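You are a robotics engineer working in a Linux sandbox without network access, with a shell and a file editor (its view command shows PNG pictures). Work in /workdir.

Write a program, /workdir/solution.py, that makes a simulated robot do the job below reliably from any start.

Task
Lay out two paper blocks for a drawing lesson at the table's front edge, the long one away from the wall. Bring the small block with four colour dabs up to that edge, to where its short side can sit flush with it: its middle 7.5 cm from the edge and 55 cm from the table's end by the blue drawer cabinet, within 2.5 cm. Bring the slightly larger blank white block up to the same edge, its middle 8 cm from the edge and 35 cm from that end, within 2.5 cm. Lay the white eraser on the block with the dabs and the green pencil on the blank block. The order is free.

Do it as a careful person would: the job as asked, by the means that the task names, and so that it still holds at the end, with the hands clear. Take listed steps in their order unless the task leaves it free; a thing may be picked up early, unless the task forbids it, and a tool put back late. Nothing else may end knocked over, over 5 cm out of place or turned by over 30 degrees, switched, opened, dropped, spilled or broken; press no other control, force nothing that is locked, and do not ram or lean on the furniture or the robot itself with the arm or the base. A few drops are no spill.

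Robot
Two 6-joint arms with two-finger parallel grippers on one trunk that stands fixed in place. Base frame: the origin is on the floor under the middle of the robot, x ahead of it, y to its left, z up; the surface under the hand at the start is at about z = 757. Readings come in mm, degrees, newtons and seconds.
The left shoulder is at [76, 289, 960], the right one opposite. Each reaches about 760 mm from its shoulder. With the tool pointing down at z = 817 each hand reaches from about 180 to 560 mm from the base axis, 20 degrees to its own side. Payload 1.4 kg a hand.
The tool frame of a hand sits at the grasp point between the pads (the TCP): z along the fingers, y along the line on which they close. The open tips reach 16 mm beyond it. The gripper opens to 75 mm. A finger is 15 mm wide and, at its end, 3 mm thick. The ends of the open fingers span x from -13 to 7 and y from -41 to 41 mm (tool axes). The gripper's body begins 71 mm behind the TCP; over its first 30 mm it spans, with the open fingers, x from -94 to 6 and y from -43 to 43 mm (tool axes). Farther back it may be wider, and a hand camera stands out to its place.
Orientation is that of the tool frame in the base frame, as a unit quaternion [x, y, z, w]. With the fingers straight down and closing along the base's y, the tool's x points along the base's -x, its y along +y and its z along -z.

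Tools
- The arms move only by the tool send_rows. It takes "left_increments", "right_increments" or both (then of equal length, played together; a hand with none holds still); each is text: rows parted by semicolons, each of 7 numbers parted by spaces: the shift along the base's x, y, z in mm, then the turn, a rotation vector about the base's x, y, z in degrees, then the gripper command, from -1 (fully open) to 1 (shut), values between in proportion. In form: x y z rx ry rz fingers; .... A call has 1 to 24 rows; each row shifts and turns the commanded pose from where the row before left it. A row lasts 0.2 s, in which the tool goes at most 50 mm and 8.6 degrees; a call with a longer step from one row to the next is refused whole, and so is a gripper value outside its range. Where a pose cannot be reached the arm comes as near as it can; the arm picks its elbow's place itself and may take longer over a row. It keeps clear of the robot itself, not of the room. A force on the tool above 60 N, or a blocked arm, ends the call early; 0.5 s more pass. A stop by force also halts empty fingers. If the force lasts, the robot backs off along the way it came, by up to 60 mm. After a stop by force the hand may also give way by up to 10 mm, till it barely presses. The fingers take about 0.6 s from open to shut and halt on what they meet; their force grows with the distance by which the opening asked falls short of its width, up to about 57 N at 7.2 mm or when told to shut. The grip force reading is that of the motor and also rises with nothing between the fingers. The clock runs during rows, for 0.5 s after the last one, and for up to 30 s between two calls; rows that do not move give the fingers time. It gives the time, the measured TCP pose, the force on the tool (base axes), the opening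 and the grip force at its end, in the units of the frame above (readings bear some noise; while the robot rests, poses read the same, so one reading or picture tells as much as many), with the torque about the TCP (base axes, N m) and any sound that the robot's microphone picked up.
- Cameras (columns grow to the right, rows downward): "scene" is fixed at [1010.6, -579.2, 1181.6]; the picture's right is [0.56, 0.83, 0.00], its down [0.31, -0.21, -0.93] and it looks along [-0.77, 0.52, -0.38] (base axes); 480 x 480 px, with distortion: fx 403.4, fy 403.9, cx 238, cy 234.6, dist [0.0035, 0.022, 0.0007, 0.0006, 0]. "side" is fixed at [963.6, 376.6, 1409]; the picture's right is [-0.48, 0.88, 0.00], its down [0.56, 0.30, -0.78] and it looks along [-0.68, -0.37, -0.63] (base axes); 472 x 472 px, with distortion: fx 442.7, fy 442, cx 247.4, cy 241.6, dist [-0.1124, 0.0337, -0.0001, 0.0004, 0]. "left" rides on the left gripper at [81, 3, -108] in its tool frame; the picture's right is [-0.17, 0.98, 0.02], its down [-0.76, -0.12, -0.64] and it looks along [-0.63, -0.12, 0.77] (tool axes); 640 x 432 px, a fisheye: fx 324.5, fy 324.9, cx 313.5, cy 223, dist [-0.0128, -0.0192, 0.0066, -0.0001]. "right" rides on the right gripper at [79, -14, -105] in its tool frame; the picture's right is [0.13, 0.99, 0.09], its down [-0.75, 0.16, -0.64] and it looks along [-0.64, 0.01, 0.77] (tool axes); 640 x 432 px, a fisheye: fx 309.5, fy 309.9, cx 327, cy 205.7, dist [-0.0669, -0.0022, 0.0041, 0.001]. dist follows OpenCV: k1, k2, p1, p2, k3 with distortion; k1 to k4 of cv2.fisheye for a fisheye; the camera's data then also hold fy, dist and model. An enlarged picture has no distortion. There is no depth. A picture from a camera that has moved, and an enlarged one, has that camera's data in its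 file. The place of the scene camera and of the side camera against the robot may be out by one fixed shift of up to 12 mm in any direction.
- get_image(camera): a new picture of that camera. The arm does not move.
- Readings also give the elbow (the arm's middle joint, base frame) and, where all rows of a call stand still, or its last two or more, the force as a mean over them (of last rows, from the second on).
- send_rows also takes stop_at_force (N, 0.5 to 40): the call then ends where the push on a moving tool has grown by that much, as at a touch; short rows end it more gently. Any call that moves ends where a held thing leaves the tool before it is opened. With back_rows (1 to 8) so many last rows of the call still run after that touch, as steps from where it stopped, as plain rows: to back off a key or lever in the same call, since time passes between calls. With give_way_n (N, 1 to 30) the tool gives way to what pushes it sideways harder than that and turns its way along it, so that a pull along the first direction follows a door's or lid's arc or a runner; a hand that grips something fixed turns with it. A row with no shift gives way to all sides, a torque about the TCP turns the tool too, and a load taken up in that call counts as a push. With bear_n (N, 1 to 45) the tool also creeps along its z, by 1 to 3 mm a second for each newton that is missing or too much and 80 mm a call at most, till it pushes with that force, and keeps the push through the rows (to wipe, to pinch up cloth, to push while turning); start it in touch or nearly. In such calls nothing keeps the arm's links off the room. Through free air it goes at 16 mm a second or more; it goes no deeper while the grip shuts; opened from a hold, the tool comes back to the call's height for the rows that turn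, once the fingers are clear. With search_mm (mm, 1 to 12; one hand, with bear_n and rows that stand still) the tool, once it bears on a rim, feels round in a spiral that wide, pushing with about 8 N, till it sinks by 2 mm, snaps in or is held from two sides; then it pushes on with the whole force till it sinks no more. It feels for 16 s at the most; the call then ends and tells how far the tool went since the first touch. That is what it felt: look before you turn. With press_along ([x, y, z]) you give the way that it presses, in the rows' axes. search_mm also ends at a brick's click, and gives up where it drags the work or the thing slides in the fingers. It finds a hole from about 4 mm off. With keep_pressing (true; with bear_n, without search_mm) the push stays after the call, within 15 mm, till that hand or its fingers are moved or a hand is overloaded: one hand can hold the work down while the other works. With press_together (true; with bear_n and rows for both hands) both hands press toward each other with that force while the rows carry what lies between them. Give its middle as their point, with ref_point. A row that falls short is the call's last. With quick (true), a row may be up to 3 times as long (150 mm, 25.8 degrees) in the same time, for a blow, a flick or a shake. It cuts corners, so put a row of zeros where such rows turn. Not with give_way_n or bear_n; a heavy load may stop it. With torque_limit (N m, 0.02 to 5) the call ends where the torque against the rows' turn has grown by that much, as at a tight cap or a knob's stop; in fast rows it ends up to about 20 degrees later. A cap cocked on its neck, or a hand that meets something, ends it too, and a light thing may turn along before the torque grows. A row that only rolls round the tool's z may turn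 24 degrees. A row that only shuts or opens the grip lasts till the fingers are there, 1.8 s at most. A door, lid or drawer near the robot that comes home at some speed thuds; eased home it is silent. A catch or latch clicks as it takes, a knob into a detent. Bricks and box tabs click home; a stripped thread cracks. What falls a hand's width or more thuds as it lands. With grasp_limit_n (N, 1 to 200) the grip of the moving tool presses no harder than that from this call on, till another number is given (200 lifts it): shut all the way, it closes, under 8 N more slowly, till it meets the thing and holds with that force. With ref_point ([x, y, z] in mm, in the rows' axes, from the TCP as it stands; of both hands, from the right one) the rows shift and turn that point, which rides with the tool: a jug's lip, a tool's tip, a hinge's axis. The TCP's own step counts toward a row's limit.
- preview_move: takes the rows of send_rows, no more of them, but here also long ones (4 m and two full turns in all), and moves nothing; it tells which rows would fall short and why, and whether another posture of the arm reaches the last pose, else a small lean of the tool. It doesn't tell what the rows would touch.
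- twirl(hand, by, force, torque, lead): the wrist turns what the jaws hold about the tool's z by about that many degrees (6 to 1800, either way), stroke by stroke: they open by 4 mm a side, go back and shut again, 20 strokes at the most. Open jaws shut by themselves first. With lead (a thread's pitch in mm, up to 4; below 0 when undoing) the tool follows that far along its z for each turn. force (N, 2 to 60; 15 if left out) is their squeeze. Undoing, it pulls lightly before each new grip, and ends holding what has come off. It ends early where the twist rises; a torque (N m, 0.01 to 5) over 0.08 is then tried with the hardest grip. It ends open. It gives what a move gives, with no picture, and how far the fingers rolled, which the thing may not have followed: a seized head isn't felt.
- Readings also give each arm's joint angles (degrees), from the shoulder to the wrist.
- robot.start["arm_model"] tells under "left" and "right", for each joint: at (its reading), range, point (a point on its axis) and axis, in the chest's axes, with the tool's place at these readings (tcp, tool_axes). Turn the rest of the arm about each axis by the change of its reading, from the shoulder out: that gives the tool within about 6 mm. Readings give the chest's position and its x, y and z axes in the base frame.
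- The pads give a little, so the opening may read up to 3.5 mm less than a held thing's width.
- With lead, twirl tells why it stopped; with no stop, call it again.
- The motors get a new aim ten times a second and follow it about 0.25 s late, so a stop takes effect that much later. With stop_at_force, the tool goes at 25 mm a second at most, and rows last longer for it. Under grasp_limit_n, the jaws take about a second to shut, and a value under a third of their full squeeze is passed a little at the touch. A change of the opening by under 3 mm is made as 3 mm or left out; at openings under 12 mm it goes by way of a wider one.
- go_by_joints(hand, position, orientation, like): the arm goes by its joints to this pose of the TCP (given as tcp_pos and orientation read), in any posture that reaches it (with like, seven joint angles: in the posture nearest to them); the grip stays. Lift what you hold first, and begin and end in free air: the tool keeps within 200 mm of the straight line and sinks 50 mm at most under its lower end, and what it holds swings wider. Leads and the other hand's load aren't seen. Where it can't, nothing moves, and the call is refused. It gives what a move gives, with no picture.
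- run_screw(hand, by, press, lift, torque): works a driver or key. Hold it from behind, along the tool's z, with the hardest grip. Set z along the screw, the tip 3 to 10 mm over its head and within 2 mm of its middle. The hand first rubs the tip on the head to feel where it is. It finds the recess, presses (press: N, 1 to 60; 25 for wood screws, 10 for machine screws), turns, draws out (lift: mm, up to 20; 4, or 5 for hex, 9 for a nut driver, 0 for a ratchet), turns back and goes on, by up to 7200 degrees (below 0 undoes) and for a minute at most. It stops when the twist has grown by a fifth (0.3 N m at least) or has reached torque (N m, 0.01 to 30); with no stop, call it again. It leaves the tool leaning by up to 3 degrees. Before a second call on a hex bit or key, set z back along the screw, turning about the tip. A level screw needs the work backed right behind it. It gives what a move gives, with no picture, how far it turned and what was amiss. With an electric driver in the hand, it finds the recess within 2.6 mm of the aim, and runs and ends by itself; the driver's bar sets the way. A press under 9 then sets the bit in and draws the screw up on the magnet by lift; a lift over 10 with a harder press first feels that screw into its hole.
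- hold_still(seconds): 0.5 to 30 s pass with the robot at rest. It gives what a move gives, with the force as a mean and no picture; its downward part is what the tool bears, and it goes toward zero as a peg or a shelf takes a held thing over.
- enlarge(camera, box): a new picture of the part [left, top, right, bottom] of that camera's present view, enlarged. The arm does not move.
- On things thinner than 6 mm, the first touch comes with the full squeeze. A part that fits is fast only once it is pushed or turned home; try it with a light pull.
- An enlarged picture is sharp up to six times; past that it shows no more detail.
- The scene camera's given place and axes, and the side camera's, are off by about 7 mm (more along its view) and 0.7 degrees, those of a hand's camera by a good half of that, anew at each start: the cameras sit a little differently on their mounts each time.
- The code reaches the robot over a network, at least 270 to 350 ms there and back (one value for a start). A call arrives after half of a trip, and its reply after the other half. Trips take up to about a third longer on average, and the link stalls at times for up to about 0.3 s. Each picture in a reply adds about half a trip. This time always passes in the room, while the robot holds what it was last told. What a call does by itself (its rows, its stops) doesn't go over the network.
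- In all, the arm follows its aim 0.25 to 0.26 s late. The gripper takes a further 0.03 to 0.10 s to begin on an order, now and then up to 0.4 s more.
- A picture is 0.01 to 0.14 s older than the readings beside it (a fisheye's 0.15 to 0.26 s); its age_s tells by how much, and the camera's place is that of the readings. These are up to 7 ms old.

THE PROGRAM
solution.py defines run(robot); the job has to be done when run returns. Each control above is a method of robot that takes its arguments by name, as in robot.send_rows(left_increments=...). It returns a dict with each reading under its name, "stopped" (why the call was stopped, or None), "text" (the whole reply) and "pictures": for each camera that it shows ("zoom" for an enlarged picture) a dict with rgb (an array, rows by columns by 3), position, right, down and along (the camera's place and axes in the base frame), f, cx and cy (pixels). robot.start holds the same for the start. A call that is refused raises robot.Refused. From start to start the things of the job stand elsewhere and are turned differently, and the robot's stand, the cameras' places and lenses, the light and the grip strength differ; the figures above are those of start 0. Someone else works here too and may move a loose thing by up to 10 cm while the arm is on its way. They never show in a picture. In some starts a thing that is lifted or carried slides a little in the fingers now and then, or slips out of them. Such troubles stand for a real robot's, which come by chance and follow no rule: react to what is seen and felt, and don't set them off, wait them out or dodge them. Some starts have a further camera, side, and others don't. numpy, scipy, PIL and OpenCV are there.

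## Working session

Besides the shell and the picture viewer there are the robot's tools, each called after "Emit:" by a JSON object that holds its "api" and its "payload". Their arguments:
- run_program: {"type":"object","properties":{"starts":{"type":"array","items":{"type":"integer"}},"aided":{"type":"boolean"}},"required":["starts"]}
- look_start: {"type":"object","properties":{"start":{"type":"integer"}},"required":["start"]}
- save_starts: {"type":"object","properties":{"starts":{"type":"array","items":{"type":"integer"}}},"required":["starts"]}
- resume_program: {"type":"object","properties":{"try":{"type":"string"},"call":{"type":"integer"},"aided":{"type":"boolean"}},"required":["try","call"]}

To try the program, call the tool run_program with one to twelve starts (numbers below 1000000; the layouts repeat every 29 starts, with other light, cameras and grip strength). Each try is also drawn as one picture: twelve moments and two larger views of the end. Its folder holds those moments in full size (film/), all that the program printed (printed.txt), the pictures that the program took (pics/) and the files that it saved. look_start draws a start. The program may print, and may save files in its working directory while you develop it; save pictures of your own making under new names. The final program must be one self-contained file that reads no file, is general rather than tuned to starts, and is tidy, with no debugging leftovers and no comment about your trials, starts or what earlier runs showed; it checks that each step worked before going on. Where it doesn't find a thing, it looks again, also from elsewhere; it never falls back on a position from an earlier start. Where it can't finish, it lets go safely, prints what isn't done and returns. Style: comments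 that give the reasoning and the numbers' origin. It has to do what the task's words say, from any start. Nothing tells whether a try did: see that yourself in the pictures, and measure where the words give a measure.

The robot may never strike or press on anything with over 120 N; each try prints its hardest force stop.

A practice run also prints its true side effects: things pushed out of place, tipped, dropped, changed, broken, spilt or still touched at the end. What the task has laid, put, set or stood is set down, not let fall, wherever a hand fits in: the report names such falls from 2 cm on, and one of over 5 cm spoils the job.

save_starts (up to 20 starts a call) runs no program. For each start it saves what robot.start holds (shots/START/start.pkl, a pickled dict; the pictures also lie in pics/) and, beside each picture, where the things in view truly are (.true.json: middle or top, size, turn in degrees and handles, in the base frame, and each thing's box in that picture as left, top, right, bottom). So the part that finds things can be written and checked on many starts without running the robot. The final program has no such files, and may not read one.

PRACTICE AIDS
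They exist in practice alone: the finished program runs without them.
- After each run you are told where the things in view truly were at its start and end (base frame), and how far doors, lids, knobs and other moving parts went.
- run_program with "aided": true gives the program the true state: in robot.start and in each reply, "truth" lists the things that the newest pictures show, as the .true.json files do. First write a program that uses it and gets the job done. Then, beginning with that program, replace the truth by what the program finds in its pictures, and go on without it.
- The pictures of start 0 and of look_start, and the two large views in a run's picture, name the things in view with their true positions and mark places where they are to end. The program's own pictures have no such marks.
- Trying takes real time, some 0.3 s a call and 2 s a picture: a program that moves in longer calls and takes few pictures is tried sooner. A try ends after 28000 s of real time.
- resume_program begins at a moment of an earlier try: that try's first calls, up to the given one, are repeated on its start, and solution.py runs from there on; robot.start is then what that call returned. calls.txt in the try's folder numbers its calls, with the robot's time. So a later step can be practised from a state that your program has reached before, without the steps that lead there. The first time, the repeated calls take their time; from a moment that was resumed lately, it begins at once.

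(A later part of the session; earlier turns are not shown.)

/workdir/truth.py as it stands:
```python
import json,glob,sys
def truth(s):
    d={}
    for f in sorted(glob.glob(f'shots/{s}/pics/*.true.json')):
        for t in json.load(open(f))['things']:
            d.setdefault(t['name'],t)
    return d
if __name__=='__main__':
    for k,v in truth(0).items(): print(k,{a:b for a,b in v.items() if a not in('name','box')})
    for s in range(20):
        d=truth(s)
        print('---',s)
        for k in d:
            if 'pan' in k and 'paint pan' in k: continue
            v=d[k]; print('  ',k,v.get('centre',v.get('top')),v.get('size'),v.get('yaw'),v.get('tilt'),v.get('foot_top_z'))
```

View /workdir/pics/m_scene.png

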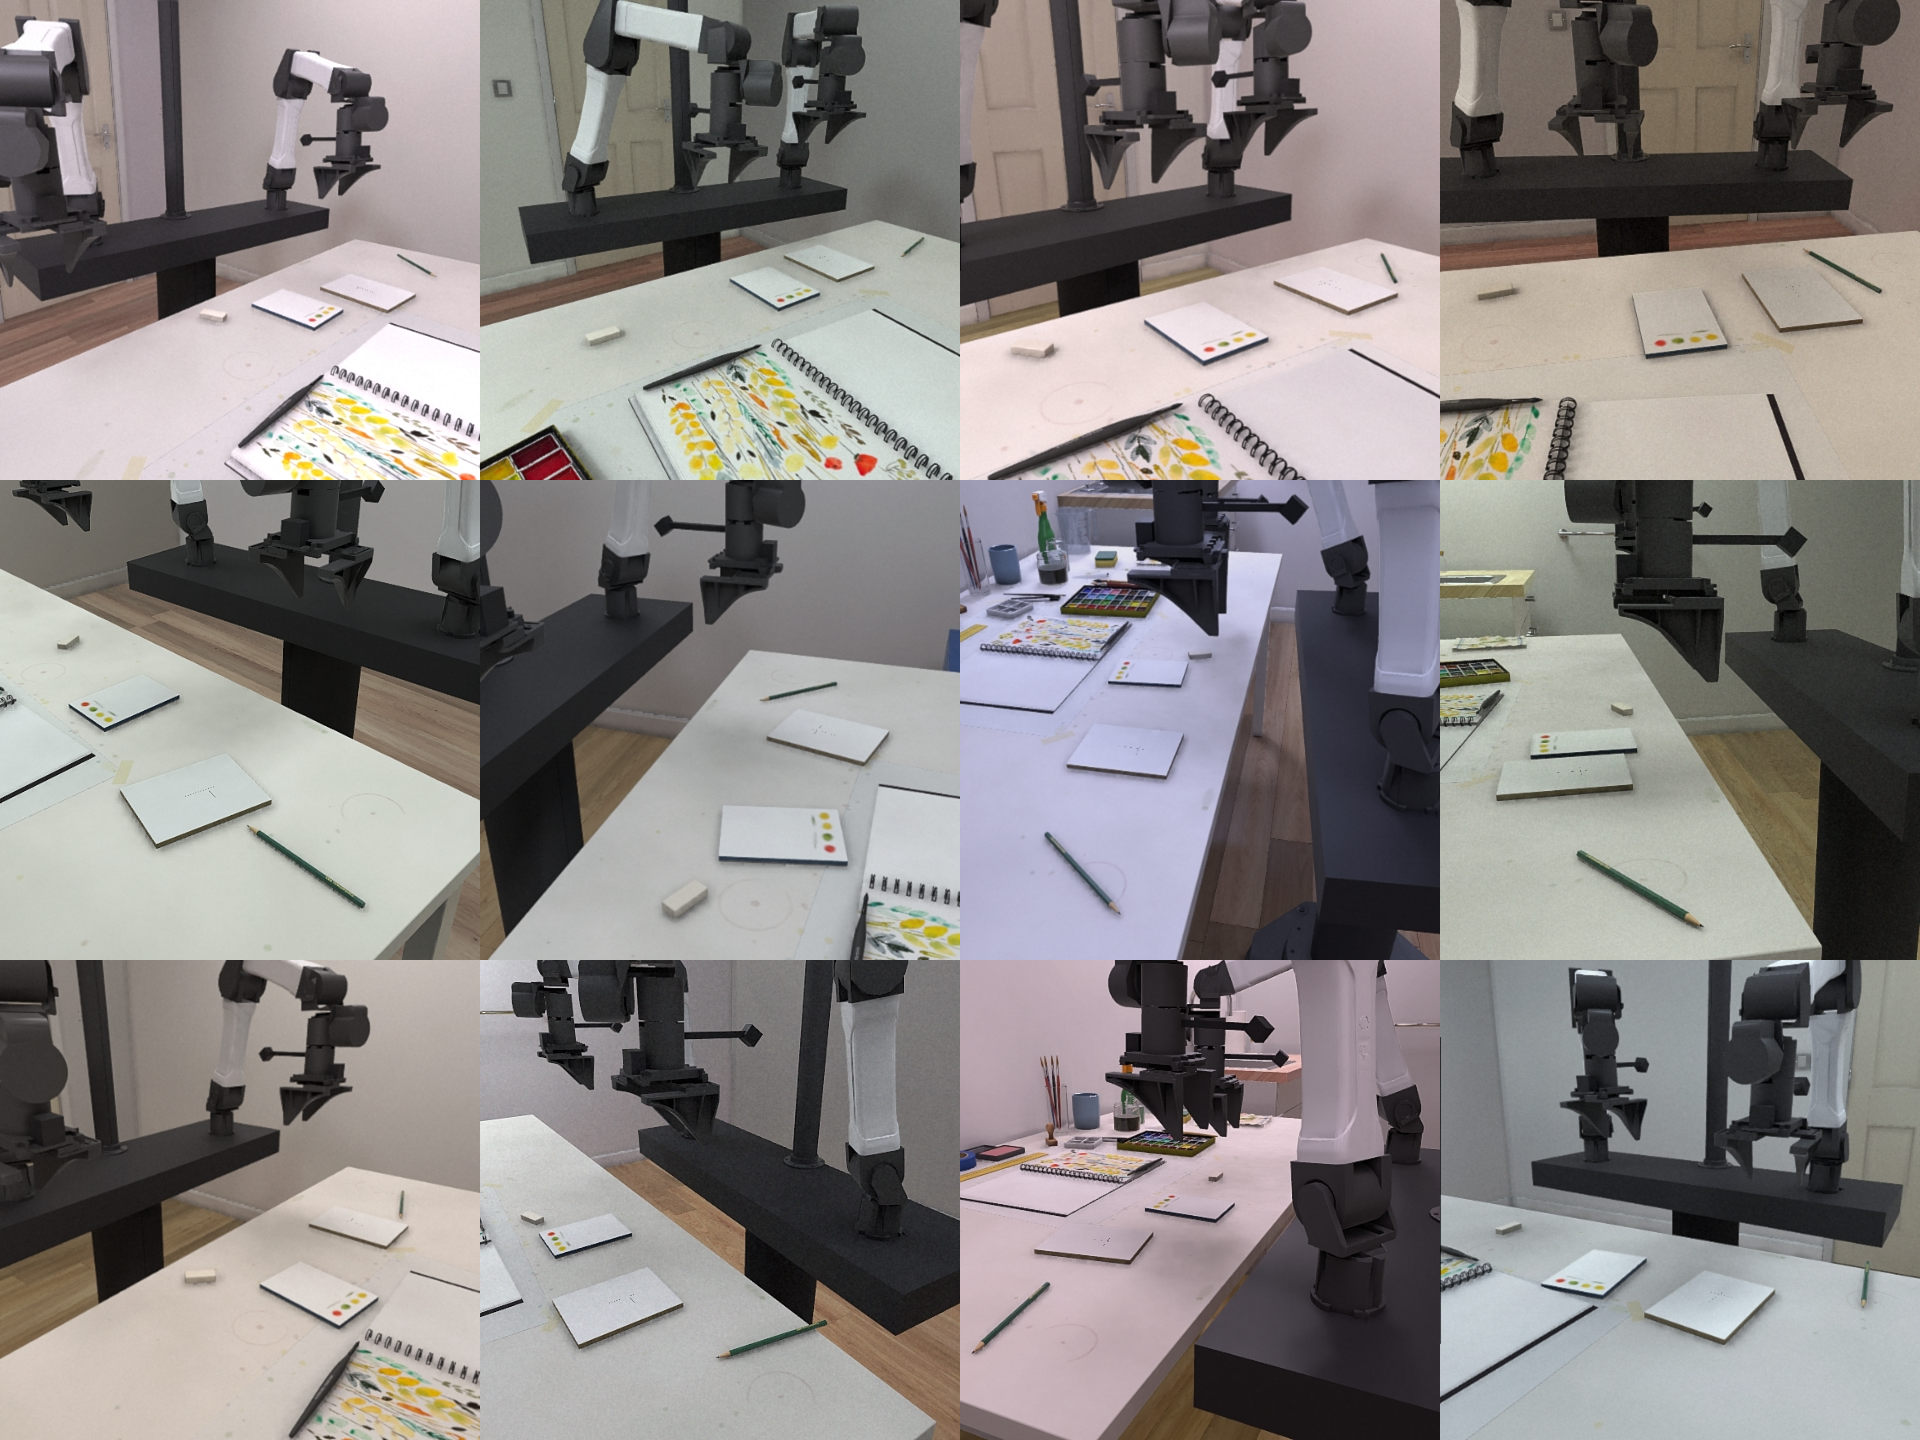

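View /workdir/pics/m_left.png

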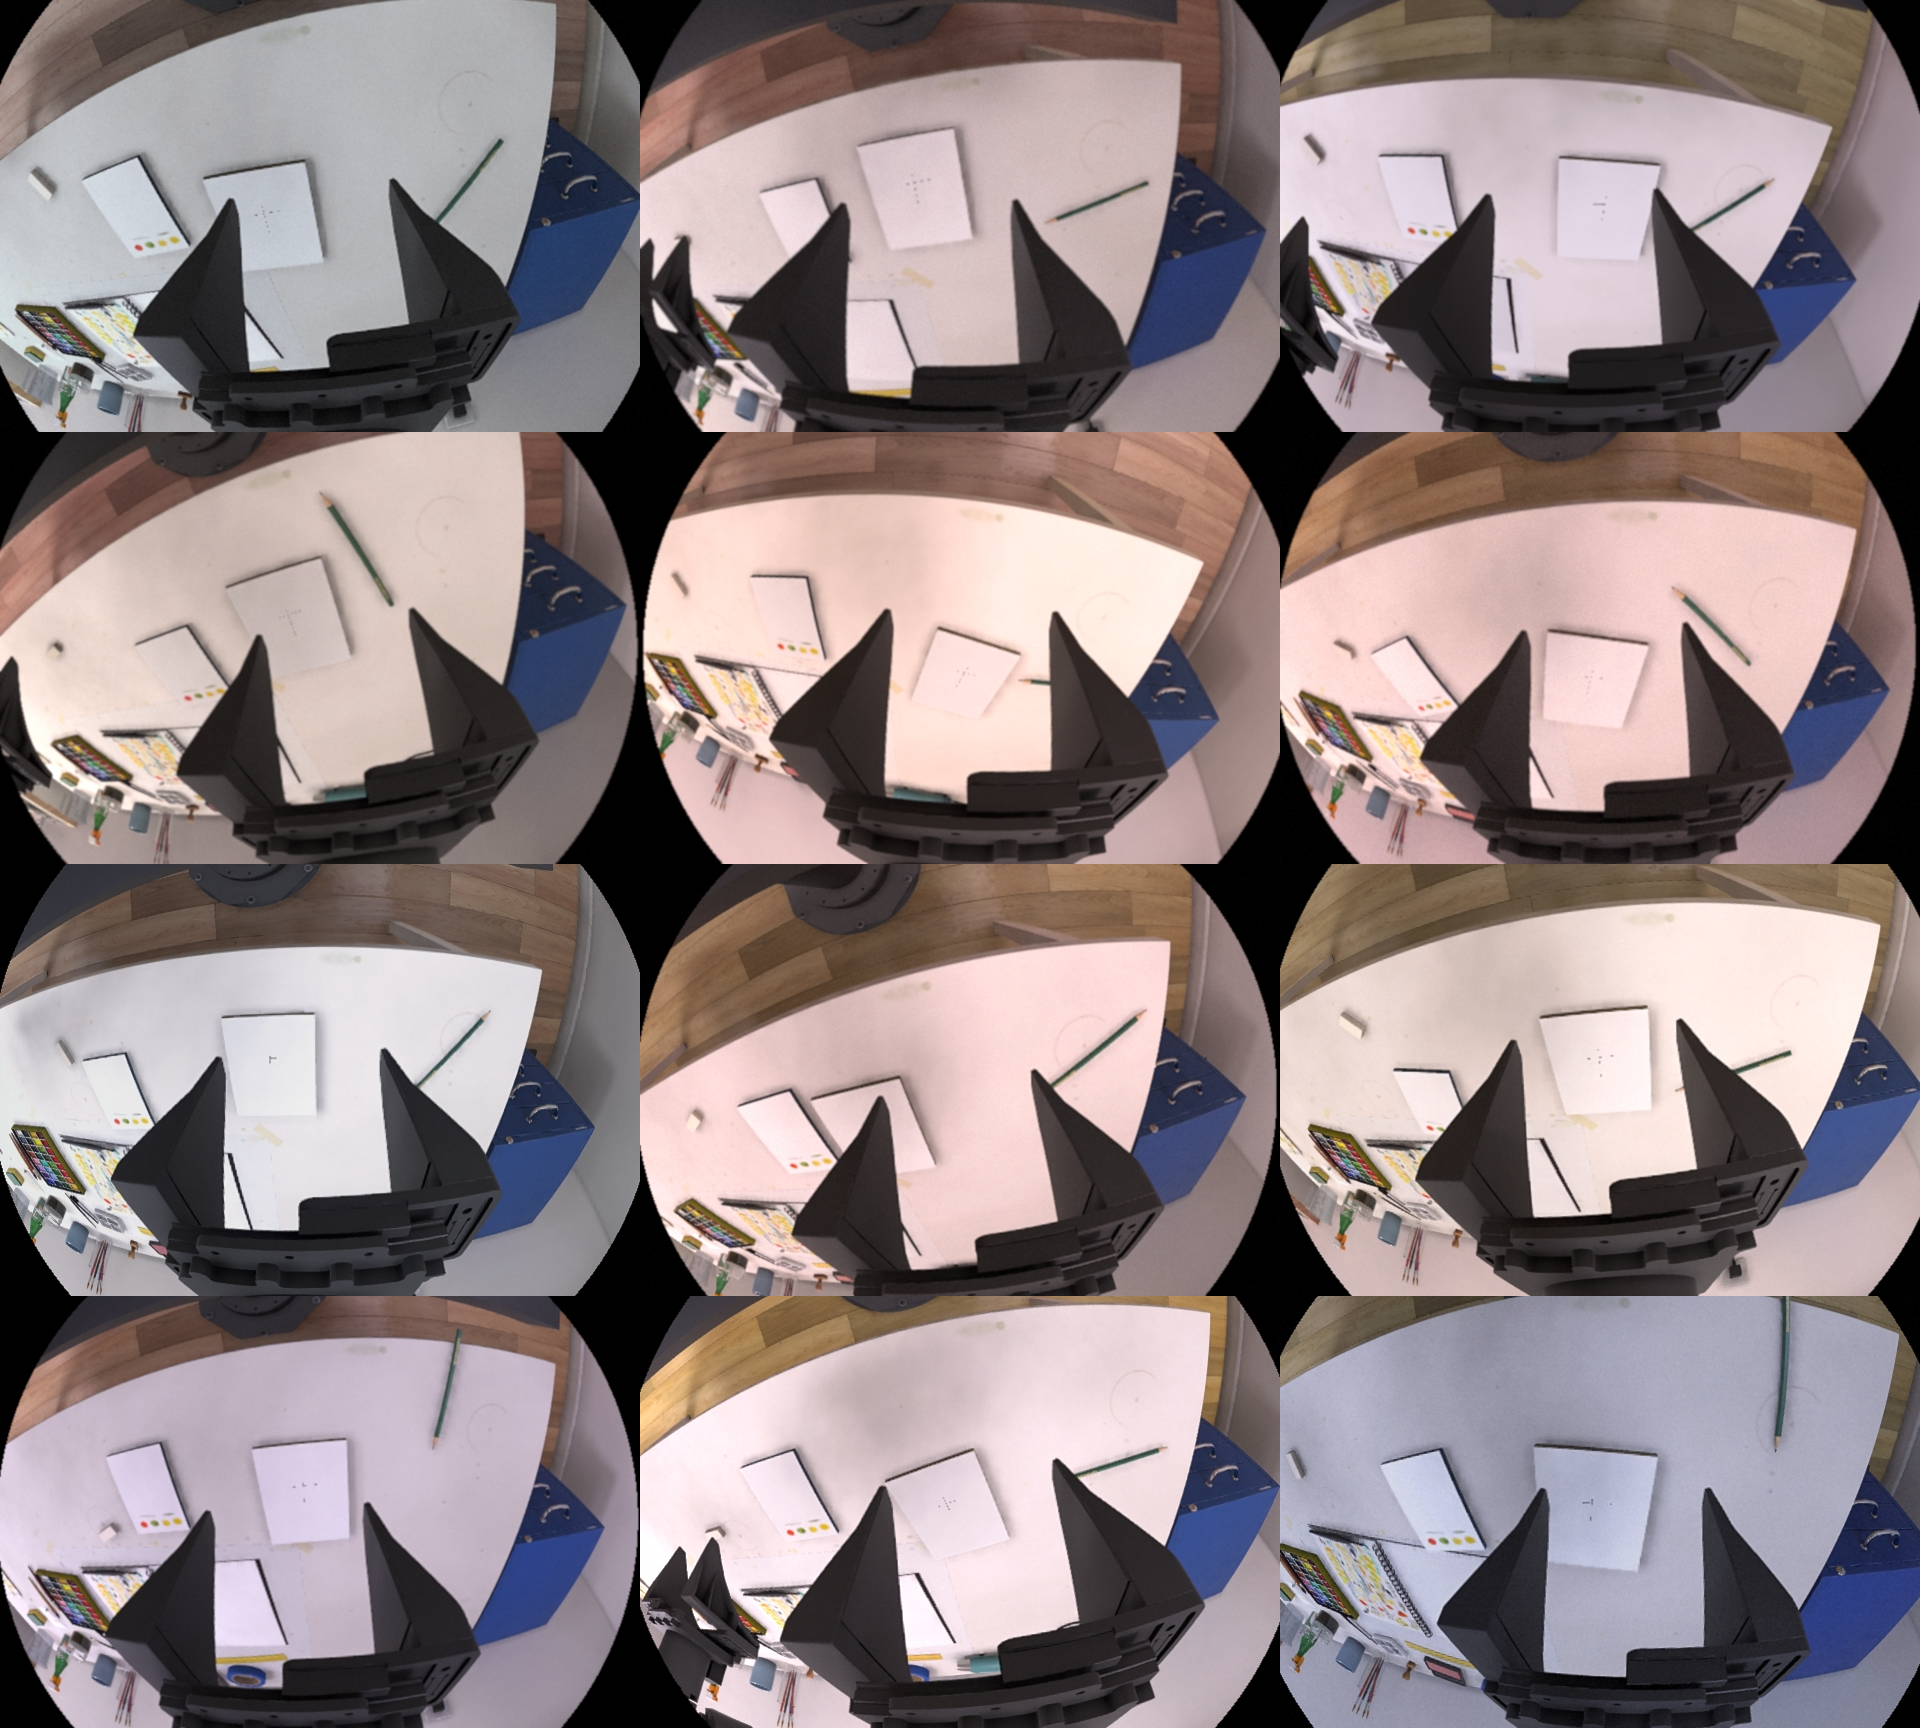

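```bash
cd /workdir; cat > geo.py <<'E'
import numpy as np, cv2
from scipy.spatial.transform import Rotation as Rot
def camR(p): 
    R=np.array([p['right'],p['down'],p['along']],float).T
    u,_,v=np.linalg.svd(R); return u@v
def proj_c(p,Q):
    Q=np.asarray(Q,float); d=p.get('dist'); fy=p.get('fy',p['f'])
    if p.get('model')=='fisheye':
        r=np.hypot(Q[...,0],Q[...,1])+1e-12; th=np.arctan2(r,Q[...,2]); t2=th*th
        s=th*(1+t2*(d[0]+t2*(d[1]+t2*(d[2]+t2*d[3]))))/r
        x,y=Q[...,0]*s,Q[...,1]*s
    else:
        x,y=Q[...,0]/Q[...,2],Q[...,1]/Q[...,2]
        if d is not None:
            r2=x*x+y*y; k=1+r2*(d[0]+r2*(d[1]+r2*d[4]))
            x,y=x*k+2*d[2]*x*y+d[3]*(r2+2*x*x), y*k+d[2]*(r2+2*y*y)+2*d[3]*x*y
    return np.stack([p['f']*x+p['cx'],fy*y+p['cy']],-1)
def proj(p,P,R=None,C=None):
    R=camR(p) if R is None else R; C=np.array(p['position']) if C is None else C
    return proj_c(p,(np.asarray(P,float)-C)@R)
def corners(t):
    c=np.array(t['centre']); s=np.array(t['size'])/2; R=Rot.from_euler('z',t['yaw'],degrees=True).as_matrix()
    return np.array([c+R@(s*[a,b,d]) for d in(1,-1) for a,b in((1,1),(1,-1),(-1,-1),(-1,1))])
E
cat > t1.py <<'E'
from geo import *; import pickle,json
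from scipy.optimize import least_squares
np.set_printoptions(precision=1,suppress=True,linewidth=200)
for s in range(20):
    st=pickle.load(open(f'shots/{s}/start.pkl','rb'))
    for cam in ['left','right','scene','side']:
        if cam not in st['pictures']: continue
        p=st['pictures'][cam]; T=[t for t in json.load(open(f'shots/{s}/pics/000_{cam}.true.json'))['things'] if 'box' in t and 'size' in t and len(t['size'])==3]
        def res(x):
            R=Rot.from_rotvec(np.radians(x[:3])).as_matrix()@camR(p); C=p['position']+x[3:]
            r=[]
            for t in T:
                u=proj(p,corners(t),R,C); r+=list(np.r_[u.min(0),u.max(0)]-t['box'])
            return np.r_[r,x[3:]/20]
        o=least_squares(res,np.zeros(6),loss='soft_l1')
        print(s,cam,len(T),'rms0 %.1f rms %.1f'%(np.sqrt(np.mean(res(np.zeros(6))**2)),np.sqrt(np.mean(o.fun**2))),o.x, p['position'], p['f'], st.get(cam+'_tcp_pos',''))
E
python3 t1.py
```

```text
0 left 12 rms0 14.5 rms 3.6 [ 3.1  0.9 -2.9 12.4  4.9  0.9] [ 241.9   92.  1033. ] 324.5 [323.4, 88.7, 926.0]
0 right 12 rms0 16.2 rms 8.6 [ 2.  -0.7 -6.2  8.1  8.3 -8.5] [ 166.1 -493.5 1089. ] 309.5 [245.7, -481.0, 984.4]
0 scene 12 rms0 7.6 rms 3.0 [-0.2  0.1  1.1 18.6  0.   9.2] [1010.6 -579.2 1181.6] 403.4 
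0 side 5 rms0 3.4 rms 1.4 [ -0.    0.2   0.6 -10.2   8.1 -15.1] [ 963.6  376.6 1409. ] 442.7 
1 left 15 rms0 9.8 rms 2.8 [-1.  -1.7  0.2  2.6 -3.6  4. ] [ 258.1  213.3 1064.4] 313.4 [335.9, 207.1, 960.4]
1 right 14 rms0 13.1 rms 11.4 [ 1.2 -2.5  0.3 -7.8 -0.3 -5.9] [ 285.5 -489.7 1031.4] 324.6 [362.9, -481.3, 927.9]
1 scene 5 rms0 3.6 rms 1.5 [ 0.6  0.4 -0.2 -7.1 -0.7 -5.1] [ 989.9 -649.8 1144.2] 428.6 
1 side 5 rms0 1.5 rms 0.9 [-0.6  0.1  0.4  7.8  6.9 12. ] [1064.6 -611.7 1789. ] 584.2 
2 left 5 rms0 11.0 rms 6.4 [ 2.  -0.2 -1.7  0.5 10.1 -5. ] [ 185.8  205.5 1128.7] 324.4 [271.4, 193.4, 1023.6]
2 right 5 rms0 22.7 rms 18.3 [-2.9 -0.8 -1.1  1.3  1.9 -7.8] [ 236.8  -99.7 1075.4] 342.4 [320.8, -88.3, 970.0]
2 scene 5 rms0 7.3 rms 1.5 [-0.5 -0.7  0.7  2.2 -7.8  3.9] [1039.  -444.1 1129.2] 411.9 
2 side 5 rms0 1.3 rms 1.0 [-0.1  0.4  0.2  1.2  1.7 -6.3] [ 649.8  527.5 1601.9] 425.8 
3 left 5 rms0 10.2 rms 4.8 [  0.4  -2.9   0.3  -0.2 -11.7  -6.2] [ 212.   172.2 1103.4] 309.6 [292.4, 160.7, 994.1]
3 right 5 rms0 8.7 rms 8.4 [-0.1 -1.4 -2.  -3.7 -0.7 -4.1] [ 233.3 -128.2 1083.8] 288.8 [312.5, -113.5, 978.2]
3 scene 5 rms0 12.0 rms 2.1 [ -0.6   0.5   0.4  21.7  -9.9 -11. ] [ 899.8 -494.7 1095. ] 508.3 
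3 side 5 rms0 7.9 rms 4.1 [-0.1 -0.2  0.5 12.2  5.5 -4.3] [ 755.9  406.6 1531.8] 514.4 
4 left 5 rms0 5.0 rms 2.1 [ 0.6 -0.9  0.2  0.1 -8.6  6.6] [ 213.5  304.3 1077.1] 293.5 [299.6, 299.9, 972.0]
4 right 5 rms0 21.9 rms 8.7 [-0.7  2.7 -7.  16.2 11.4  1.9] [ 184.5  -42.3 1062. ] 325.3 [271.4, -32.4, 957.4]
4 scene 5 rms0 15.9 rms 13.3 [-0.2 -0.4  0.2  7.5  4.7 -8.5] [1038.3    8.6 1154.9] 483.9 
4 side 5 rms0 5.3 rms 1.3 [-0.9 -0.1  0.4 13.2  7.   5.2] [1040.9 -290.7 1682.4] 578.4 
5 left 10 rms0 15.5 rms 10.3 [  1.4  -2.3   2.8  -6.1 -10.7  -6.4] [ 254.8  216.3 1084.5] 299.6 [333.0, 209.7, 979.4]
5 right 8 rms0 10.5 rms 8.1 [ 0.6  1.7 -1.2 10.9  7.5 22.2] [ 199.2 -444.4 1073.2] 307.1 [277.1, -441.4, 969.1]
5 scene 5 rms0 10.2 rms 5.2 [-0.6 -0.9  0.1  6.1  2.2 -7.5] [ 994.3  636.5 1273.1] 596.7 
5 side 5 rms0 1.8 rms 0.9 [-0.1 -0.6  0.3 -8.6  3.6 -3.4] [1062.7  -25.1 1576.1] 393.6 
6 left 9 rms0 6.4 rms 2.4 [ 1.7  0.2  0.7 -2.  -1.4 -0.8] [ 226.2  127.4 1049.1] 303.3 [311.7, 121.6, 944.1]
6 right 7 rms0 12.9 rms 3.3 [  0.1  -0.6   5.2  -1.3 -11.6   0.6] [ 165.9 -479.4 1116.9] 318.1 [253.0, -477.3, 1011.5]
6 scene 5 rms0 17.4 rms 15.4 [  0.5   0.5   0.2  14.6  -3.4 -10.5] [ 600.2 -828.6 1244.1] 636.4 
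6 side 5 rms0 2.6 rms 1.5 [ 0.   0.2  0.2  3.1  5.4 -6.7] [ 996.9  151.3 1419.9] 436.4 
7 left 15 rms0 10.0 rms 1.6 [ 0.2  2.7 -2.8 14.5  6.  14.3] [ 214.4  174.5 1121.6] 324.9 [292.7, 163.9, 1017.1]
7 right 13 rms0 10.8 rms 5.9 [-1.3 -0.4 -2.5 -0.5  1.4 -2.4] [ 259.5 -518.1 1024.3] 321.4 [343.3, -513.7, 916.0]
7 scene 15 rms0 2.7 rms 1.7 [ 0.6  0.1 -0.2 -0.3 -4.  10.2] [ 232.5  803.3 1250.5] 530.9 
7 side 11 rms0 10.3 rms 5.7 [-0.9 -0.2  0.5 10.5 -3.  12.4] [ 888.3 -607.  1364.4] 400.6 
8 left 8 rms0 6.5 rms 2.5 [ 2.  -1.8  0.6  2.1 -8.4 -8.6] [ 227.8  257.8 1029.7] 282.6 [308.2, 247.4, 925.3]
8 right 8 rms0 12.3 rms 11.2 [ 1.8  2.9 -1.2 19.4 -1.3  3.3] [ 207.1 -421.2 1087.7] 337.5 [289.8, -420.4, 979.0]
8 scene 6 rms0 6.3 rms 1.7 [-0.2 -0.3  0.2  6.8  9.1  0.3] [ 404.5  927.1 1056.1] 648.2 
8 side 5 rms0 24.7 rms 23.2 [-0.  -0.8 -0.1  4.4 -2.8  5.1] [ 967.9 -276.4 1478. ] 568.9 
9 left 11 rms0 14.5 rms 2.9 [-3.1 -2.3 -0.6 -1.1  1.4  3.3] [ 256.8  203.9 1067.1] 326.4 [341.0, 194.8, 958.2]
9 right 9 rms0 16.4 rms 7.8 [ 1.1  4.5  1.5 10.3  5.2 -3. ] [ 199.7 -438.4 1069.6] 297.8 [281.6, -433.2, 961.4]
9 scene 5 rms0 6.4 rms 1.8 [-0.4 -0.4 -0.1  4.2 14.8 -7.9] [ 827.2 -731.4 1182.1] 480.3 
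9 side 5 rms0 5.4 rms 3.5 [-0.3 -0.1  0.1 12.6 10.6  5.9] [1062.4 -196.5 1466.5] 529.1 
10 left 12 rms0 4.8 rms 4.1 [ 0.2 -1.8  0.3 -7.5 -5.  -7.1] [ 218.1  163.6 1123.3] 300.3 [298.9, 148.5, 1018.5]
10 right 11 rms0 9.9 rms 8.1 [ 1.  -1.4  0.3 -5.4 -5.3  4.3] [ 206.7 -441.5 1101.2] 326.6 [286.1, -430.1, 997.9]
10 scene 5 rms0 6.3 rms 2.7 [-0.7  0.8 -0.2 -4.6  2.6 -4.4] [ 606.3  720.8 1196.2] 462.2 
10 side 5 rms0 7.1 rms 3.9 [-1.6 -0.8  0.6 -1.9 14.1 18.5] [ 748.1 -293.7 1610.4] 507.7 
11 left 5 rms0 9.4 rms 3.5 [-0.7 -1.3 -1.6  5.8 -6.8 -4.3] [ 220.2  153.5 1090.4] 309.2 [300.0, 148.3, 985.0]
11 right 5 rms0 7.4 rms 2.5 [-1.1 -1.3  3.4 -2.4 -9.5 -9. ] [ 275.4 -174.1 1029.9] 303.7 [358.8, -162.8, 926.7]
11 scene 5 rms0 4.5 rms 1.2 [ 0.1  0.4  0.4 -7.7 -3.  -5. ] [   2.6  803.6 1129.3] 543.0 
11 side 5 rms0 2.9 rms 1.4 [ -0.2  -0.4  -0.8  -1.4  -1.1 -10.5] [ 809.   329.4 1571.4] 438.2 
12 left 5 rms0 16.0 rms 10.6 [ -3.1  -1.1   3.8 -11.3  -3.7 -28.1] [ 236.6  297.  1046.4] 322.2 [324.5, 290.7, 938.4]
12 right 5 rms0 23.0 rms 19.0 [-0.9  3.8 -3.3  5.6 12.2  9. ] [ 190.9  -53.8 1078.8] 301.3 [269.9, -43.4, 974.8]
12 scene 5 rms0 6.1 rms 5.9 [ 0.1  0.6  0.4 -1.2  2.  -3. ] [ 980.4  522.8 1084.2] 460.1 
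12 side 5 rms0 3.6 rms 1.3 [-0.2 -0.9  0.3 -5.8  0.1 -1.5] [ 783.9  224.9 1573.8] 400.2 
13 left 5 rms0 11.4 rms 4.6 [ -3.   -3.6   1.5  -0.8  -0.7 -21.8] [ 241.7   97.9 1067.7] 282.5 [319.2, 88.6, 960.3]
13 right 5 rms0 13.2 rms 12.3 [-2.1 -1.3  0.6 -2.7 -1.4 -2.7] [ 229.4 -245.4 1067.9] 320.7 [318.0, -233.3, 961.4]
13 scene 5 rms0 2.3 rms 1.4 [ 0.4 -1.  -0.2 -9.4 10.7 -2. ] [  -8.8  710.9 1051.9] 567.6 
13 side 5 rms0 3.2 rms 1.3 [-0.1 -0.4  0.2  3.6  1.6  0.2] [1016.1  -49.8 1414.7] 405.4 
14 left 8 rms0 7.8 rms 2.4 [-1.3 -0.8 -1.4  0.9  0.9  5.8] [ 270.7  191.  1062.2] 310.9 [347.9, 185.2, 957.0]
14 right 4 rms0 15.2 rms 12.0 [ 0.3  4.9  1.9 25.  -1.5 20.4] [ 190.1 -458.8 1060.5] 303.8 [268.9, -453.2, 956.7]
14 scene 5 rms0 7.9 rms 1.9 [ 0.2  0.6  0.6 -5.5 -1.8 -2.4] [ 758.6 -802.9 1161. ] 523.5 
14 side 5 rms0 4.3 rms 3.8 [-0.  -0.5 -0.1 -2.9  3.9 10.8] [ 838.2 -402.5 1591.7] 501.8 
15 left 11 rms0 18.0 rms 7.2 [ 0.2 -1.6  5.1 -3.  -6.9  4.4] [ 220.8  146.9 1117.3] 313.3 [304.3, 133.2, 1009.1]
15 right 9 rms0 8.8 rms 5.7 [ 1.2  1.5 -2.   0.1 -2.3  2. ] [ 197.2 -445.5 1104. ] 329.2 [278.8, -441.0, 997.6]
15 scene 5 rms0 18.2 rms 12.0 [-0.7 -0.1  0.6  5.8 -7.8 -5.8] [1040.8  465.2 1285.3] 601.8 
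15 side 5 rms0 3.8 rms 1.4 [-0.8 -0.7 -0.2 -5.2 -9.9 18.1] [ 712.1 -683.8 1420.8] 445.5 
16 left 5 rms0 9.4 rms 4.4 [ 3.1  0.1  0.9 -2.1 -6.2  1.2] [ 258.   210.1 1039.3] 303.1 [341.9, 200.1, 932.5]
16 right 5 rms0 21.4 rms 19.7 [ 0.2 -0.5  2.3  2.2 -3.7 -5.1] [ 241.4  -93.7 1039.8] 306.3 [324.2, -81.7, 932.4]
16 scene 5 rms0 9.0 rms 2.3 [ -0.3   0.6   0.7  13.  -13.5  -1.7] [ 811.9 -644.5 1204.8] 610.6 
16 side 5 rms0 3.6 rms 1.5 [  0.3   0.7   0.5   2.9 -10.8  -9.9] [ 900.8  546.5 1397. ] 478.0 
17 left 8 rms0 11.2 rms 7.9 [ 2.1  0.5 -0.9 -2.3 -8.7  0.2] [ 295.3  225.1 1052.1] 300.4 [377.4, 222.7, 948.1]
17 right 8 rms0 13.6 rms 12.2 [ -0.7   1.3   0.2   9.3  -3.2 -11.1] [ 285.4 -140.4 1027.8] 308.6 [373.1, -126.4, 920.2]
17 scene 5 rms0 5.8 rms 1.7 [ 0.   1.6  0.2 21.6  5.7  2.1] [1091.3 -283.7 1201.9] 479.0 
17 side 6 rms0 6.1 rms 3.3 [  0.8   1.2   0.8  16.7  -1.  -12.5] [ 963.5  381.  1404.9] 444.4 
18 left 8 rms0 7.0 rms 3.6 [ 0.9 -1.2 -2.1  1.5 -0.1 -0.9] [ 222.9  134.8 1069.6] 331.3 [308.6, 130.5, 966.3]
18 right 6 rms0 6.2 rms 4.0 [-0.9  1.1 -1.4  7.2 -0.7 15.9] [ 178.  -469.7 1108.2] 310.2 [260.8, -461.5, 999.6]
18 scene 5 rms0 3.7 rms 1.6 [ 0.2 -0.4  0.  -7.1 -5.5  1.3] [ 553.5 -919.6 1036.5] 600.0 
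18 side 8 rms0 1.7 rms 1.4 [  0.2   1.   -0.1  17.9 -10.1  -3. ] [ 685.9  749.  1780.6] 584.2 
19 left 5 rms0 3.5 rms 1.6 [-0.5  3.  -0.  15.3  1.9 -0.3] [ 277.2  162.8 1026.2] 321.4 [363.1, 155.1, 922.8]
19 right 5 rms0 12.7 rms 9.3 [ 0.4 -1.8 -3.  -1.6 14.5 -2.1] [ 287.3 -151.9 1024.8] 321.9 [367.9, -140.8, 922.4]
19 scene 4 rms0 6.3 rms 0.6 [-0.2  0.7 -0.5 -5.4 -8.9 -1. ] [ 960.   518.3 1055.6] 521.1 
19 side 5 rms0 16.7 rms 12.2 [-0.8 -1.1  0.4  7.4  0.7 11.1] [ 950.6 -150.5 1377.7] 454.5 
```

```bash
cd /workdir; cat > kin.py <<'E'
import numpy as np
from scipy.spatial.transform import Rotation as Rot
from scipy.optimize import least_squares
J=[0,1,3,4,5,6]
class Kin:
    def __init__(s,start,hand):
        m=start['arm_model'][hand]; c=np.array(start['chest position'])
        s.at=np.array(m['at'])[J]; s.rng=np.array(m['range'])[J]; s.pt=np.array(m['point'])[J]+c
        s.ax=np.array(m['axis'])[J]; s.ax/=np.linalg.norm(s.ax,axis=1)[:,None]; s.tcp=np.array(m['tcp'])+c; s.R=np.array(m['tool_axes']).T
    def fk(s,q,jac=False):
        R=np.eye(3); t=np.zeros(3); A=[];P=[]
        for a,p,d in zip(s.ax,s.pt,np.radians(q-s.at)):
            A.append(R@a);P.append(R@p+t)
            r=Rot.from_rotvec(a*d).as_matrix(); t=t+R@(p-r@p); R=R@r
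        x=R@s.tcp+t
        if jac: return x,R@s.R,np.array(A),np.array(P)
        return x,R@s.R
    def ik(s,x,R,q0=None):
        def f(q):
            a,b=s.fk(q); return np.r_[a-x,np.degrees(Rot.from_matrix(b@R.T).as_rotvec())*3]
        o=least_squares(f,s.at if q0 is None else q0,bounds=s.rng.T); return o.x,np.abs(o.fun).max()
D=np.diag([-1.,1,-1])
def down(yaw=0,pitch=0): return Rot.from_euler('yz',[-pitch,yaw],degrees=True).as_matrix()@D
if __name__=='__main__':
    import pickle; np.set_printoptions(precision=1,suppress=True,linewidth=200)
    st=pickle.load(open('shots/0/start.pkl','rb')); k=Kin(st,'left')
    for s in range(1,6):
        s2=pickle.load(open(f'shots/{s}/start.pkl','rb')); print(k.fk(np.array(s2['left_joint angles'])[J])[0],s2['left_tcp_pos'],s2['chest position'])
    for z in (775,850,950,1050,1120):
      for pitch in (0,15,30,-20,-40):
        ok=[r for r in range(100,760,20) if k.ik(np.array([60+r,300,z]),down(0,pitch))[1]<1]
        print(z,pitch,(ok[0],ok[-1]) if ok else None)
E
python3 kin.py
```

```text
[335.8 207.  960.3] [335.9, 207.1, 960.4] [0.1, 0.1, 959.9]
[ 271.5  193.4 1023.8] [271.4, 193.4, 1023.6] [-0.0, 0.0, 959.9]
[292.6 160.6 994.1] [292.4, 160.7, 994.1] [0.1, 0.1, 960.0]
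[299.5 299.7 971.8] [299.6, 299.9, 972.0] [0.1, 0.1, 960.0]
[333.3 209.5 979.4] [333.0, 209.7, 979.4] [-0.3, 0.1, 960.0]
775 0 (100, 480)
775 15 (100, 540)
775 30 (180, 600)
775 -20 (100, 400)
775 -40 (100, 300)
850 0 (100, 460)
850 15 (100, 540)
850 30 (100, 600)
850 -20 (100, 360)
850 -40 (100, 260)
950 0 (100, 420)
950 15 (100, 500)
950 30 (100, 560)
950 -20 (100, 260)
950 -40 None
1050 0 None
1050 15 (120, 400)
1050 30 (100, 500)
1050 -20 None
1050 -40 None
1120 0 None
1120 15 None
1120 30 (160, 420)
1120 -20 None
1120 -40 None
```

Emit:
{"api": "save_starts", "payload": {"starts": [20,21,22,23,24,25,26,27,28,29,30,31,58,1000,1001,1002]}}

```text
shots/20: start.pkl, pics/000_scene.true.json, pics/000_right.true.json, pics/000_left.true.json, pics/000_side.true.json
shots/21: start.pkl, pics/000_scene.true.json, pics/000_right.true.json, pics/000_left.true.json, pics/000_side.true.json
shots/22: start.pkl, pics/000_scene.true.json, pics/000_right.true.json, pics/000_left.true.json, pics/000_side.true.json
shots/23: start.pkl, pics/000_scene.true.json, pics/000_right.true.json, pics/000_left.true.json, pics/000_side.true.json
shots/24: start.pkl, pics/000_scene.true.json, pics/000_right.true.json, pics/000_left.true.json, pics/000_side.true.json
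shots/25: start.pkl, pics/000_scene.true.json, pics/000_right.true.json, pics/000_left.true.json, pics/000_side.true.json
shots/26: start.pkl, pics/000_scene.true.json, pics/000_right.true.json, pics/000_left.true.json, pics/000_side.true.json
shots/27: start.pkl, pics/000_scene.true.json, pics/000_right.true.json, pics/000_left.true.json, pics/000_side.true.json
shots/28: start.pkl, pics/000_scene.true.json, pics/000_right.true.json, pics/000_left.true.json, pics/000_side.true.json
shots/29: start.pkl, pics/000_scene.true.json, pics/000_right.true.json, pics/000_left.true.json, pics/000_side.true.json
shots/30: start.pkl, pics/000_scene.true.json, pics/000_right.true.json, pics/000_left.true.json, pics/000_side.true.json
shots/31: start.pkl, pics/000_scene.true.json, pics/000_right.true.json, pics/000_left.true.json, pics/000_side.true.json
shots/58: start.pkl, pics/000_scene.true.json, pics/000_right.true.json, pics/000_left.true.json, pics/000_side.true.json
shots/1000: start.pkl, pics/000_scene.true.json, pics/000_right.true.json, pics/000_left.true.json, pics/000_side.true.json
shots/1001: start.pkl, pics/000_scene.true.json, pics/000_right.true.json, pics/000_left.true.json, pics/000_side.true.json
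shots/1002: start.pkl, pics/000_scene.true.json, pics/000_right.true.json, pics/000_left.true.json, pics/000_side.true.json
```

```bash
cd /workdir; cat > t2.py <<'E'
from truth import *; from geo import *; import os
S=sorted(int(s) for s in os.listdir('shots'))
tiles=[]
for s in S:
    d=truth(s); im=np.full((250,400,3),255,np.uint8)
    f=lambda P:np.round(np.c_[(600-np.array(P)[:,1])/2.8,(800-np.array(P)[:,0])/2.8]).astype(np.int32)
    t=d['painting table front']; a=np.radians(t['yaw']+90); n=np.array([np.cos(a),np.sin(a)]); u=np.array([-n[1],n[0]]); c=np.array(t['top'][:2])-130*n+850*u
    cv2.polylines(im,[f([c+600*n,c,c-1200*u])],False,(0,0,0))
    for k,col in [('postcard block',(255,0,0)),('sketch block',(0,100,200)),('eraser',(0,0,255)),('sketching pencil',(0,150,0)),('round brush',(0,0,0))]:
        if k in d: cv2.polylines(im,[f(corners(d[k])[:4])],True,col)
    for e,l,sz in((75,550,[105,148,8]),(80,350,[120,160,8])):
        cv2.polylines(im,[f(corners(dict(centre=np.r_[c+e*n-l*u,0],size=sz,yaw=t['yaw']))[:4])],True,(190,190,190))
    for y in(300,-300): cv2.circle(im,tuple(int(v) for v in f([[60,y]])[0]),int(485/2.8),(220,200,255))
    cv2.putText(im,str(s),(5,245),0,.6,(0,0,0)); im[0]=0; im[:,0]=0; tiles.append(im)
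    print(s,c.round(),t['yaw'],t['top'][2],[ (round((np.array(d[k]['centre'][:2])-c)@n),round(-(np.array(d[k]['centre'][:2])-c)@u),d[k]['yaw']-t['yaw']) for k in['postcard block','sketch block','eraser','sketching pencil']], [d[k]['size'] for k in['postcard block','eraser']], d['eraser']['tilt'])
cv2.imwrite('pics/lay.png',np.vstack([np.hstack(tiles[i:i+5]) for i in range(0,35,5)]))
E
python3 t2.py
```

```text
0 [272. 464.] -91.0 757.0 [(164, 718, -18.0), (226, 405, 5.0), (66, 830, -50.0), (203, 154, 3.0)] [[105.0, 148.0, 8.0], [50.0, 21.0, 12.0]] 0
1 [223. 490.] -83.0 762.0 [(165, 556, 0.0), (229, 383, -4.0), (69, 695, 110.0), (238, 131, 52.0)] [[105.0, 148.0, 8.0], [50.0, 21.0, 12.0]] 0
2 [211. 521.] -84.0 762.0 [(170, 564, 0.0), (144, 379, 0.0), (152, 898, -1.0), (198, 134, 15.0)] [[105.0, 148.0, 8.0], [50.0, 21.0, 12.0]] 0
3 [318. 501.] -96.0 769.0 [(172, 570, 0.0), (177, 308, 0.0), (84, 774, 128.0), (159, 137, 224.0)] [[105.0, 148.0, 8.0], [50.0, 21.0, 12.0]] 0
4 [196. 562.] -84.0 758.0 [(223, 530, 0.0), (196, 339, 0.0), (98, 785, 190.0), (124, 233, -73.0)] [[105.0, 148.0, 8.0], [50.0, 21.0, 12.0]] 0
5 [352. 516.] -95.0 765.0 [(182, 571, 0.0), (260, 301, -14.0), (127, 845, -62.0), (249, 129, 0.0)] [[105.0, 148.0, 8.0], [50.0, 21.0, 12.0]] 0
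6 [285. 459.] -91.0 755.0 [(221, 646, 15.0), (233, 363, -13.0), (152, 793, 155.0), (152, 203, -44.0)] [[105.0, 148.0, 8.0], [50.0, 21.0, 12.0]] 0
7 [304. 512.] -94.0 751.0 [(209, 674, 4.0), (168, 397, 0.0), (122, 776, 113.0), (145, 141, 233.0)] [[105.0, 148.0, 8.0], [50.0, 21.0, 12.0]] 0
8 [255. 515.] -86.0 757.0 [(161, 533, 0.0), (190, 400, 0.0), (86, 713, 20.0), (134, 107, 212.0)] [[105.0, 148.0, 8.0], [50.0, 21.0, 12.0]] 0
9 [323. 540.] -91.0 757.0 [(246, 646, -8.0), (196, 373, 0.0), (75, 726, -45.0), (223, 199, 17.0)] [[105.0, 148.0, 8.0], [50.0, 21.0, 12.0]] 0
10 [197. 528.] -86.0 764.0 [(173, 635, 0.0), (211, 396, 0.0), (239, 762, 21.0), (70, 199, 79.0)] [[105.0, 148.0, 8.0], [50.0, 21.0, 12.0]] 0
11 [240. 479.] -89.0 758.0 [(172, 611, 0.0), (243, 383, 10.0), (202, 828, 2.0), (210, 145, 189.0)] [[105.0, 148.0, 8.0], [50.0, 21.0, 12.0]] 0
12 [206. 567.] -86.0 770.0 [(218, 532, 6.0), (227, 326, -6.0), (132, 821, -91.0), (60, 142, 94.0)] [[105.0, 148.0, 8.0], [50.0, 21.0, 12.0]] 0
13 [339. 440.] -96.0 760.0 [(115, 622, 0.0), (185, 401, 0.0), (226, 811, 2.0), (77, 161, 91.0)] [[105.0, 148.0, 8.0], [50.0, 21.0, 12.0]] 0
14 [291. 534.] -89.0 765.0 [(197, 645, 1.0), (245, 492, 1.0), (177, 836, 238.0), (233, 229, 184.0)] [[105.0, 148.0, 8.0], [50.0, 21.0, 12.0]] 0
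15 [347. 516.] -95.0 768.0 [(214, 560, 6.0), (201, 346, 0.0), (204, 743, 4.0), (226, 181, -12.0)] [[105.0, 148.0, 8.0], [50.0, 21.0, 12.0]] 0
16 [323. 516.] -93.0 764.0 [(185, 493, 0.0), (242, 295, -19.0), (135, 841, -27.0), (153, 97, -68.0)] [[105.0, 148.0, 8.0], [50.0, 21.0, 12.0]] 0
17 [286. 545.] -88.0 751.0 [(185, 677, 0.0), (236, 491, 5.0), (194, 822, 99.0), (235, 189, -79.0)] [[105.0, 148.0, 8.0], [50.0, 21.0, 12.0]] 0
18 [335. 463.] -96.0 751.0 [(216, 605, -1.0), (234, 341, 12.0), (145, 748, 33.0), (83, 122, 87.0)] [[105.0, 148.0, 8.0], [50.0, 21.0, 12.0]] 0
19 [292. 454.] -93.0 754.0 [(217, 560, 2.0), (194, 359, 0.0), (162, 710, 254.0), (171, 154, 222.0)] [[105.0, 148.0, 8.0], [50.0, 21.0, 12.0]] 0
20 [239. 457.] -91.0 752.0 [(161, 632, 0.0), (166, 358, 0.0), (197, 814, -22.0), (83, 129, 177.0)] [[105.0, 148.0, 8.0], [50.0, 21.0, 12.0]] 0
21 [351. 487.] -96.0 763.0 [(163, 640, 0.0), (211, 371, 0.0), (143, 784, 243.0), (200, 135, -72.0)] [[105.0, 148.0, 8.0], [50.0, 21.0, 12.0]] 0
22 [284. 521.] -89.0 766.0 [(158, 616, 0.0), (144, 399, 0.0), (81, 796, 61.0), (171, 182, 10.0)] [[105.0, 148.0, 8.0], [50.0, 21.0, 12.0]] 0
23 [207. 557.] -86.0 756.0 [(207, 611, -6.0), (187, 340, 0.0), (260, 784, 186.0), (161, 215, 114.0)] [[105.0, 148.0, 8.0], [50.0, 21.0, 12.0]] 0
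24 [331. 517.] -92.0 754.0 [(208, 572, 7.0), (253, 425, 5.0), (222, 721, 164.0), (240, 113, 10.0)] [[105.0, 148.0, 8.0], [50.0, 21.0, 12.0]] 0
25 [320. 487.] -93.0 764.0 [(226, 637, 7.0), (242, 485, -10.0), (206, 753, 255.0), (175, 66, 76.0)] [[105.0, 148.0, 8.0], [50.0, 21.0, 12.0]] 0
26 [310. 464.] -95.0 757.0 [(175, 644, 0.0), (200, 374, 0.0), (259, 773, 20.0), (165, 135, 238.0)] [[105.0, 148.0, 8.0], [50.0, 21.0, 12.0]] 0
27 [194. 491.] -84.0 758.0 [(180, 635, 0.0), (165, 315, 0.0), (63, 707, 102.0), (227, 158, -37.0)] [[105.0, 148.0, 8.0], [50.0, 21.0, 12.0]] 0
28 [346. 438.] -94.0 758.0 [(224, 515, -7.0), (196, 372, 0.0), (150, 847, 219.0), (118, 155, 115.0)] [[105.0, 148.0, 8.0], [50.0, 21.0, 12.0]] 0
29 [272. 464.] -91.0 757.0 [(164, 718, -18.0), (226, 406, 5.0), (66, 830, -50.0), (203, 154, 3.0)] [[105.0, 148.0, 8.0], [50.0, 21.0, 12.0]] 0
30 [223. 490.] -83.0 762.0 [(165, 556, 0.0), (229, 383, -4.0), (69, 695, 110.0), (238, 131, 52.0)] [[105.0, 148.0, 8.0], [50.0, 21.0, 12.0]] 0
31 [211. 521.] -84.0 762.0 [(170, 564, 0.0), (144, 379, 0.0), (152, 898, -1.0), (198, 134, 15.0)] [[105.0, 148.0, 8.0], [50.0, 21.0, 12.0]] 0
58 [272. 464.] -91.0 757.0 [(164, 718, -18.0), (226, 406, 5.0), (66, 830, -50.0), (203, 154, 3.0)] [[105.0, 148.0, 8.0], [50.0, 21.0, 12.0]] 0
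1000 [291. 534.] -89.0 765.0 [(197, 645, 1.0), (245, 492, 1.0), (177, 836, 238.0), (233, 229, 184.0)] [[105.0, 148.0, 8.0], [50.0, 21.0, 12.0]] 0
1001 [347. 516.] -95.0 768.0 [(214, 560, 6.0), (201, 346, 0.0), (204, 743, 4.0), (226, 181, -12.0)] [[105.0, 148.0, 8.0], [50.0, 21.0, 12.0]] 0
1002 [323. 516.] -93.0 764.0 [(185, 493, 0.0), (242, 295, -19.0), (135, 841, -27.0), (153, 97, -68.0)] [[105.0, 148.0, 8.0], [50.0, 21.0, 12.0]] 0
```

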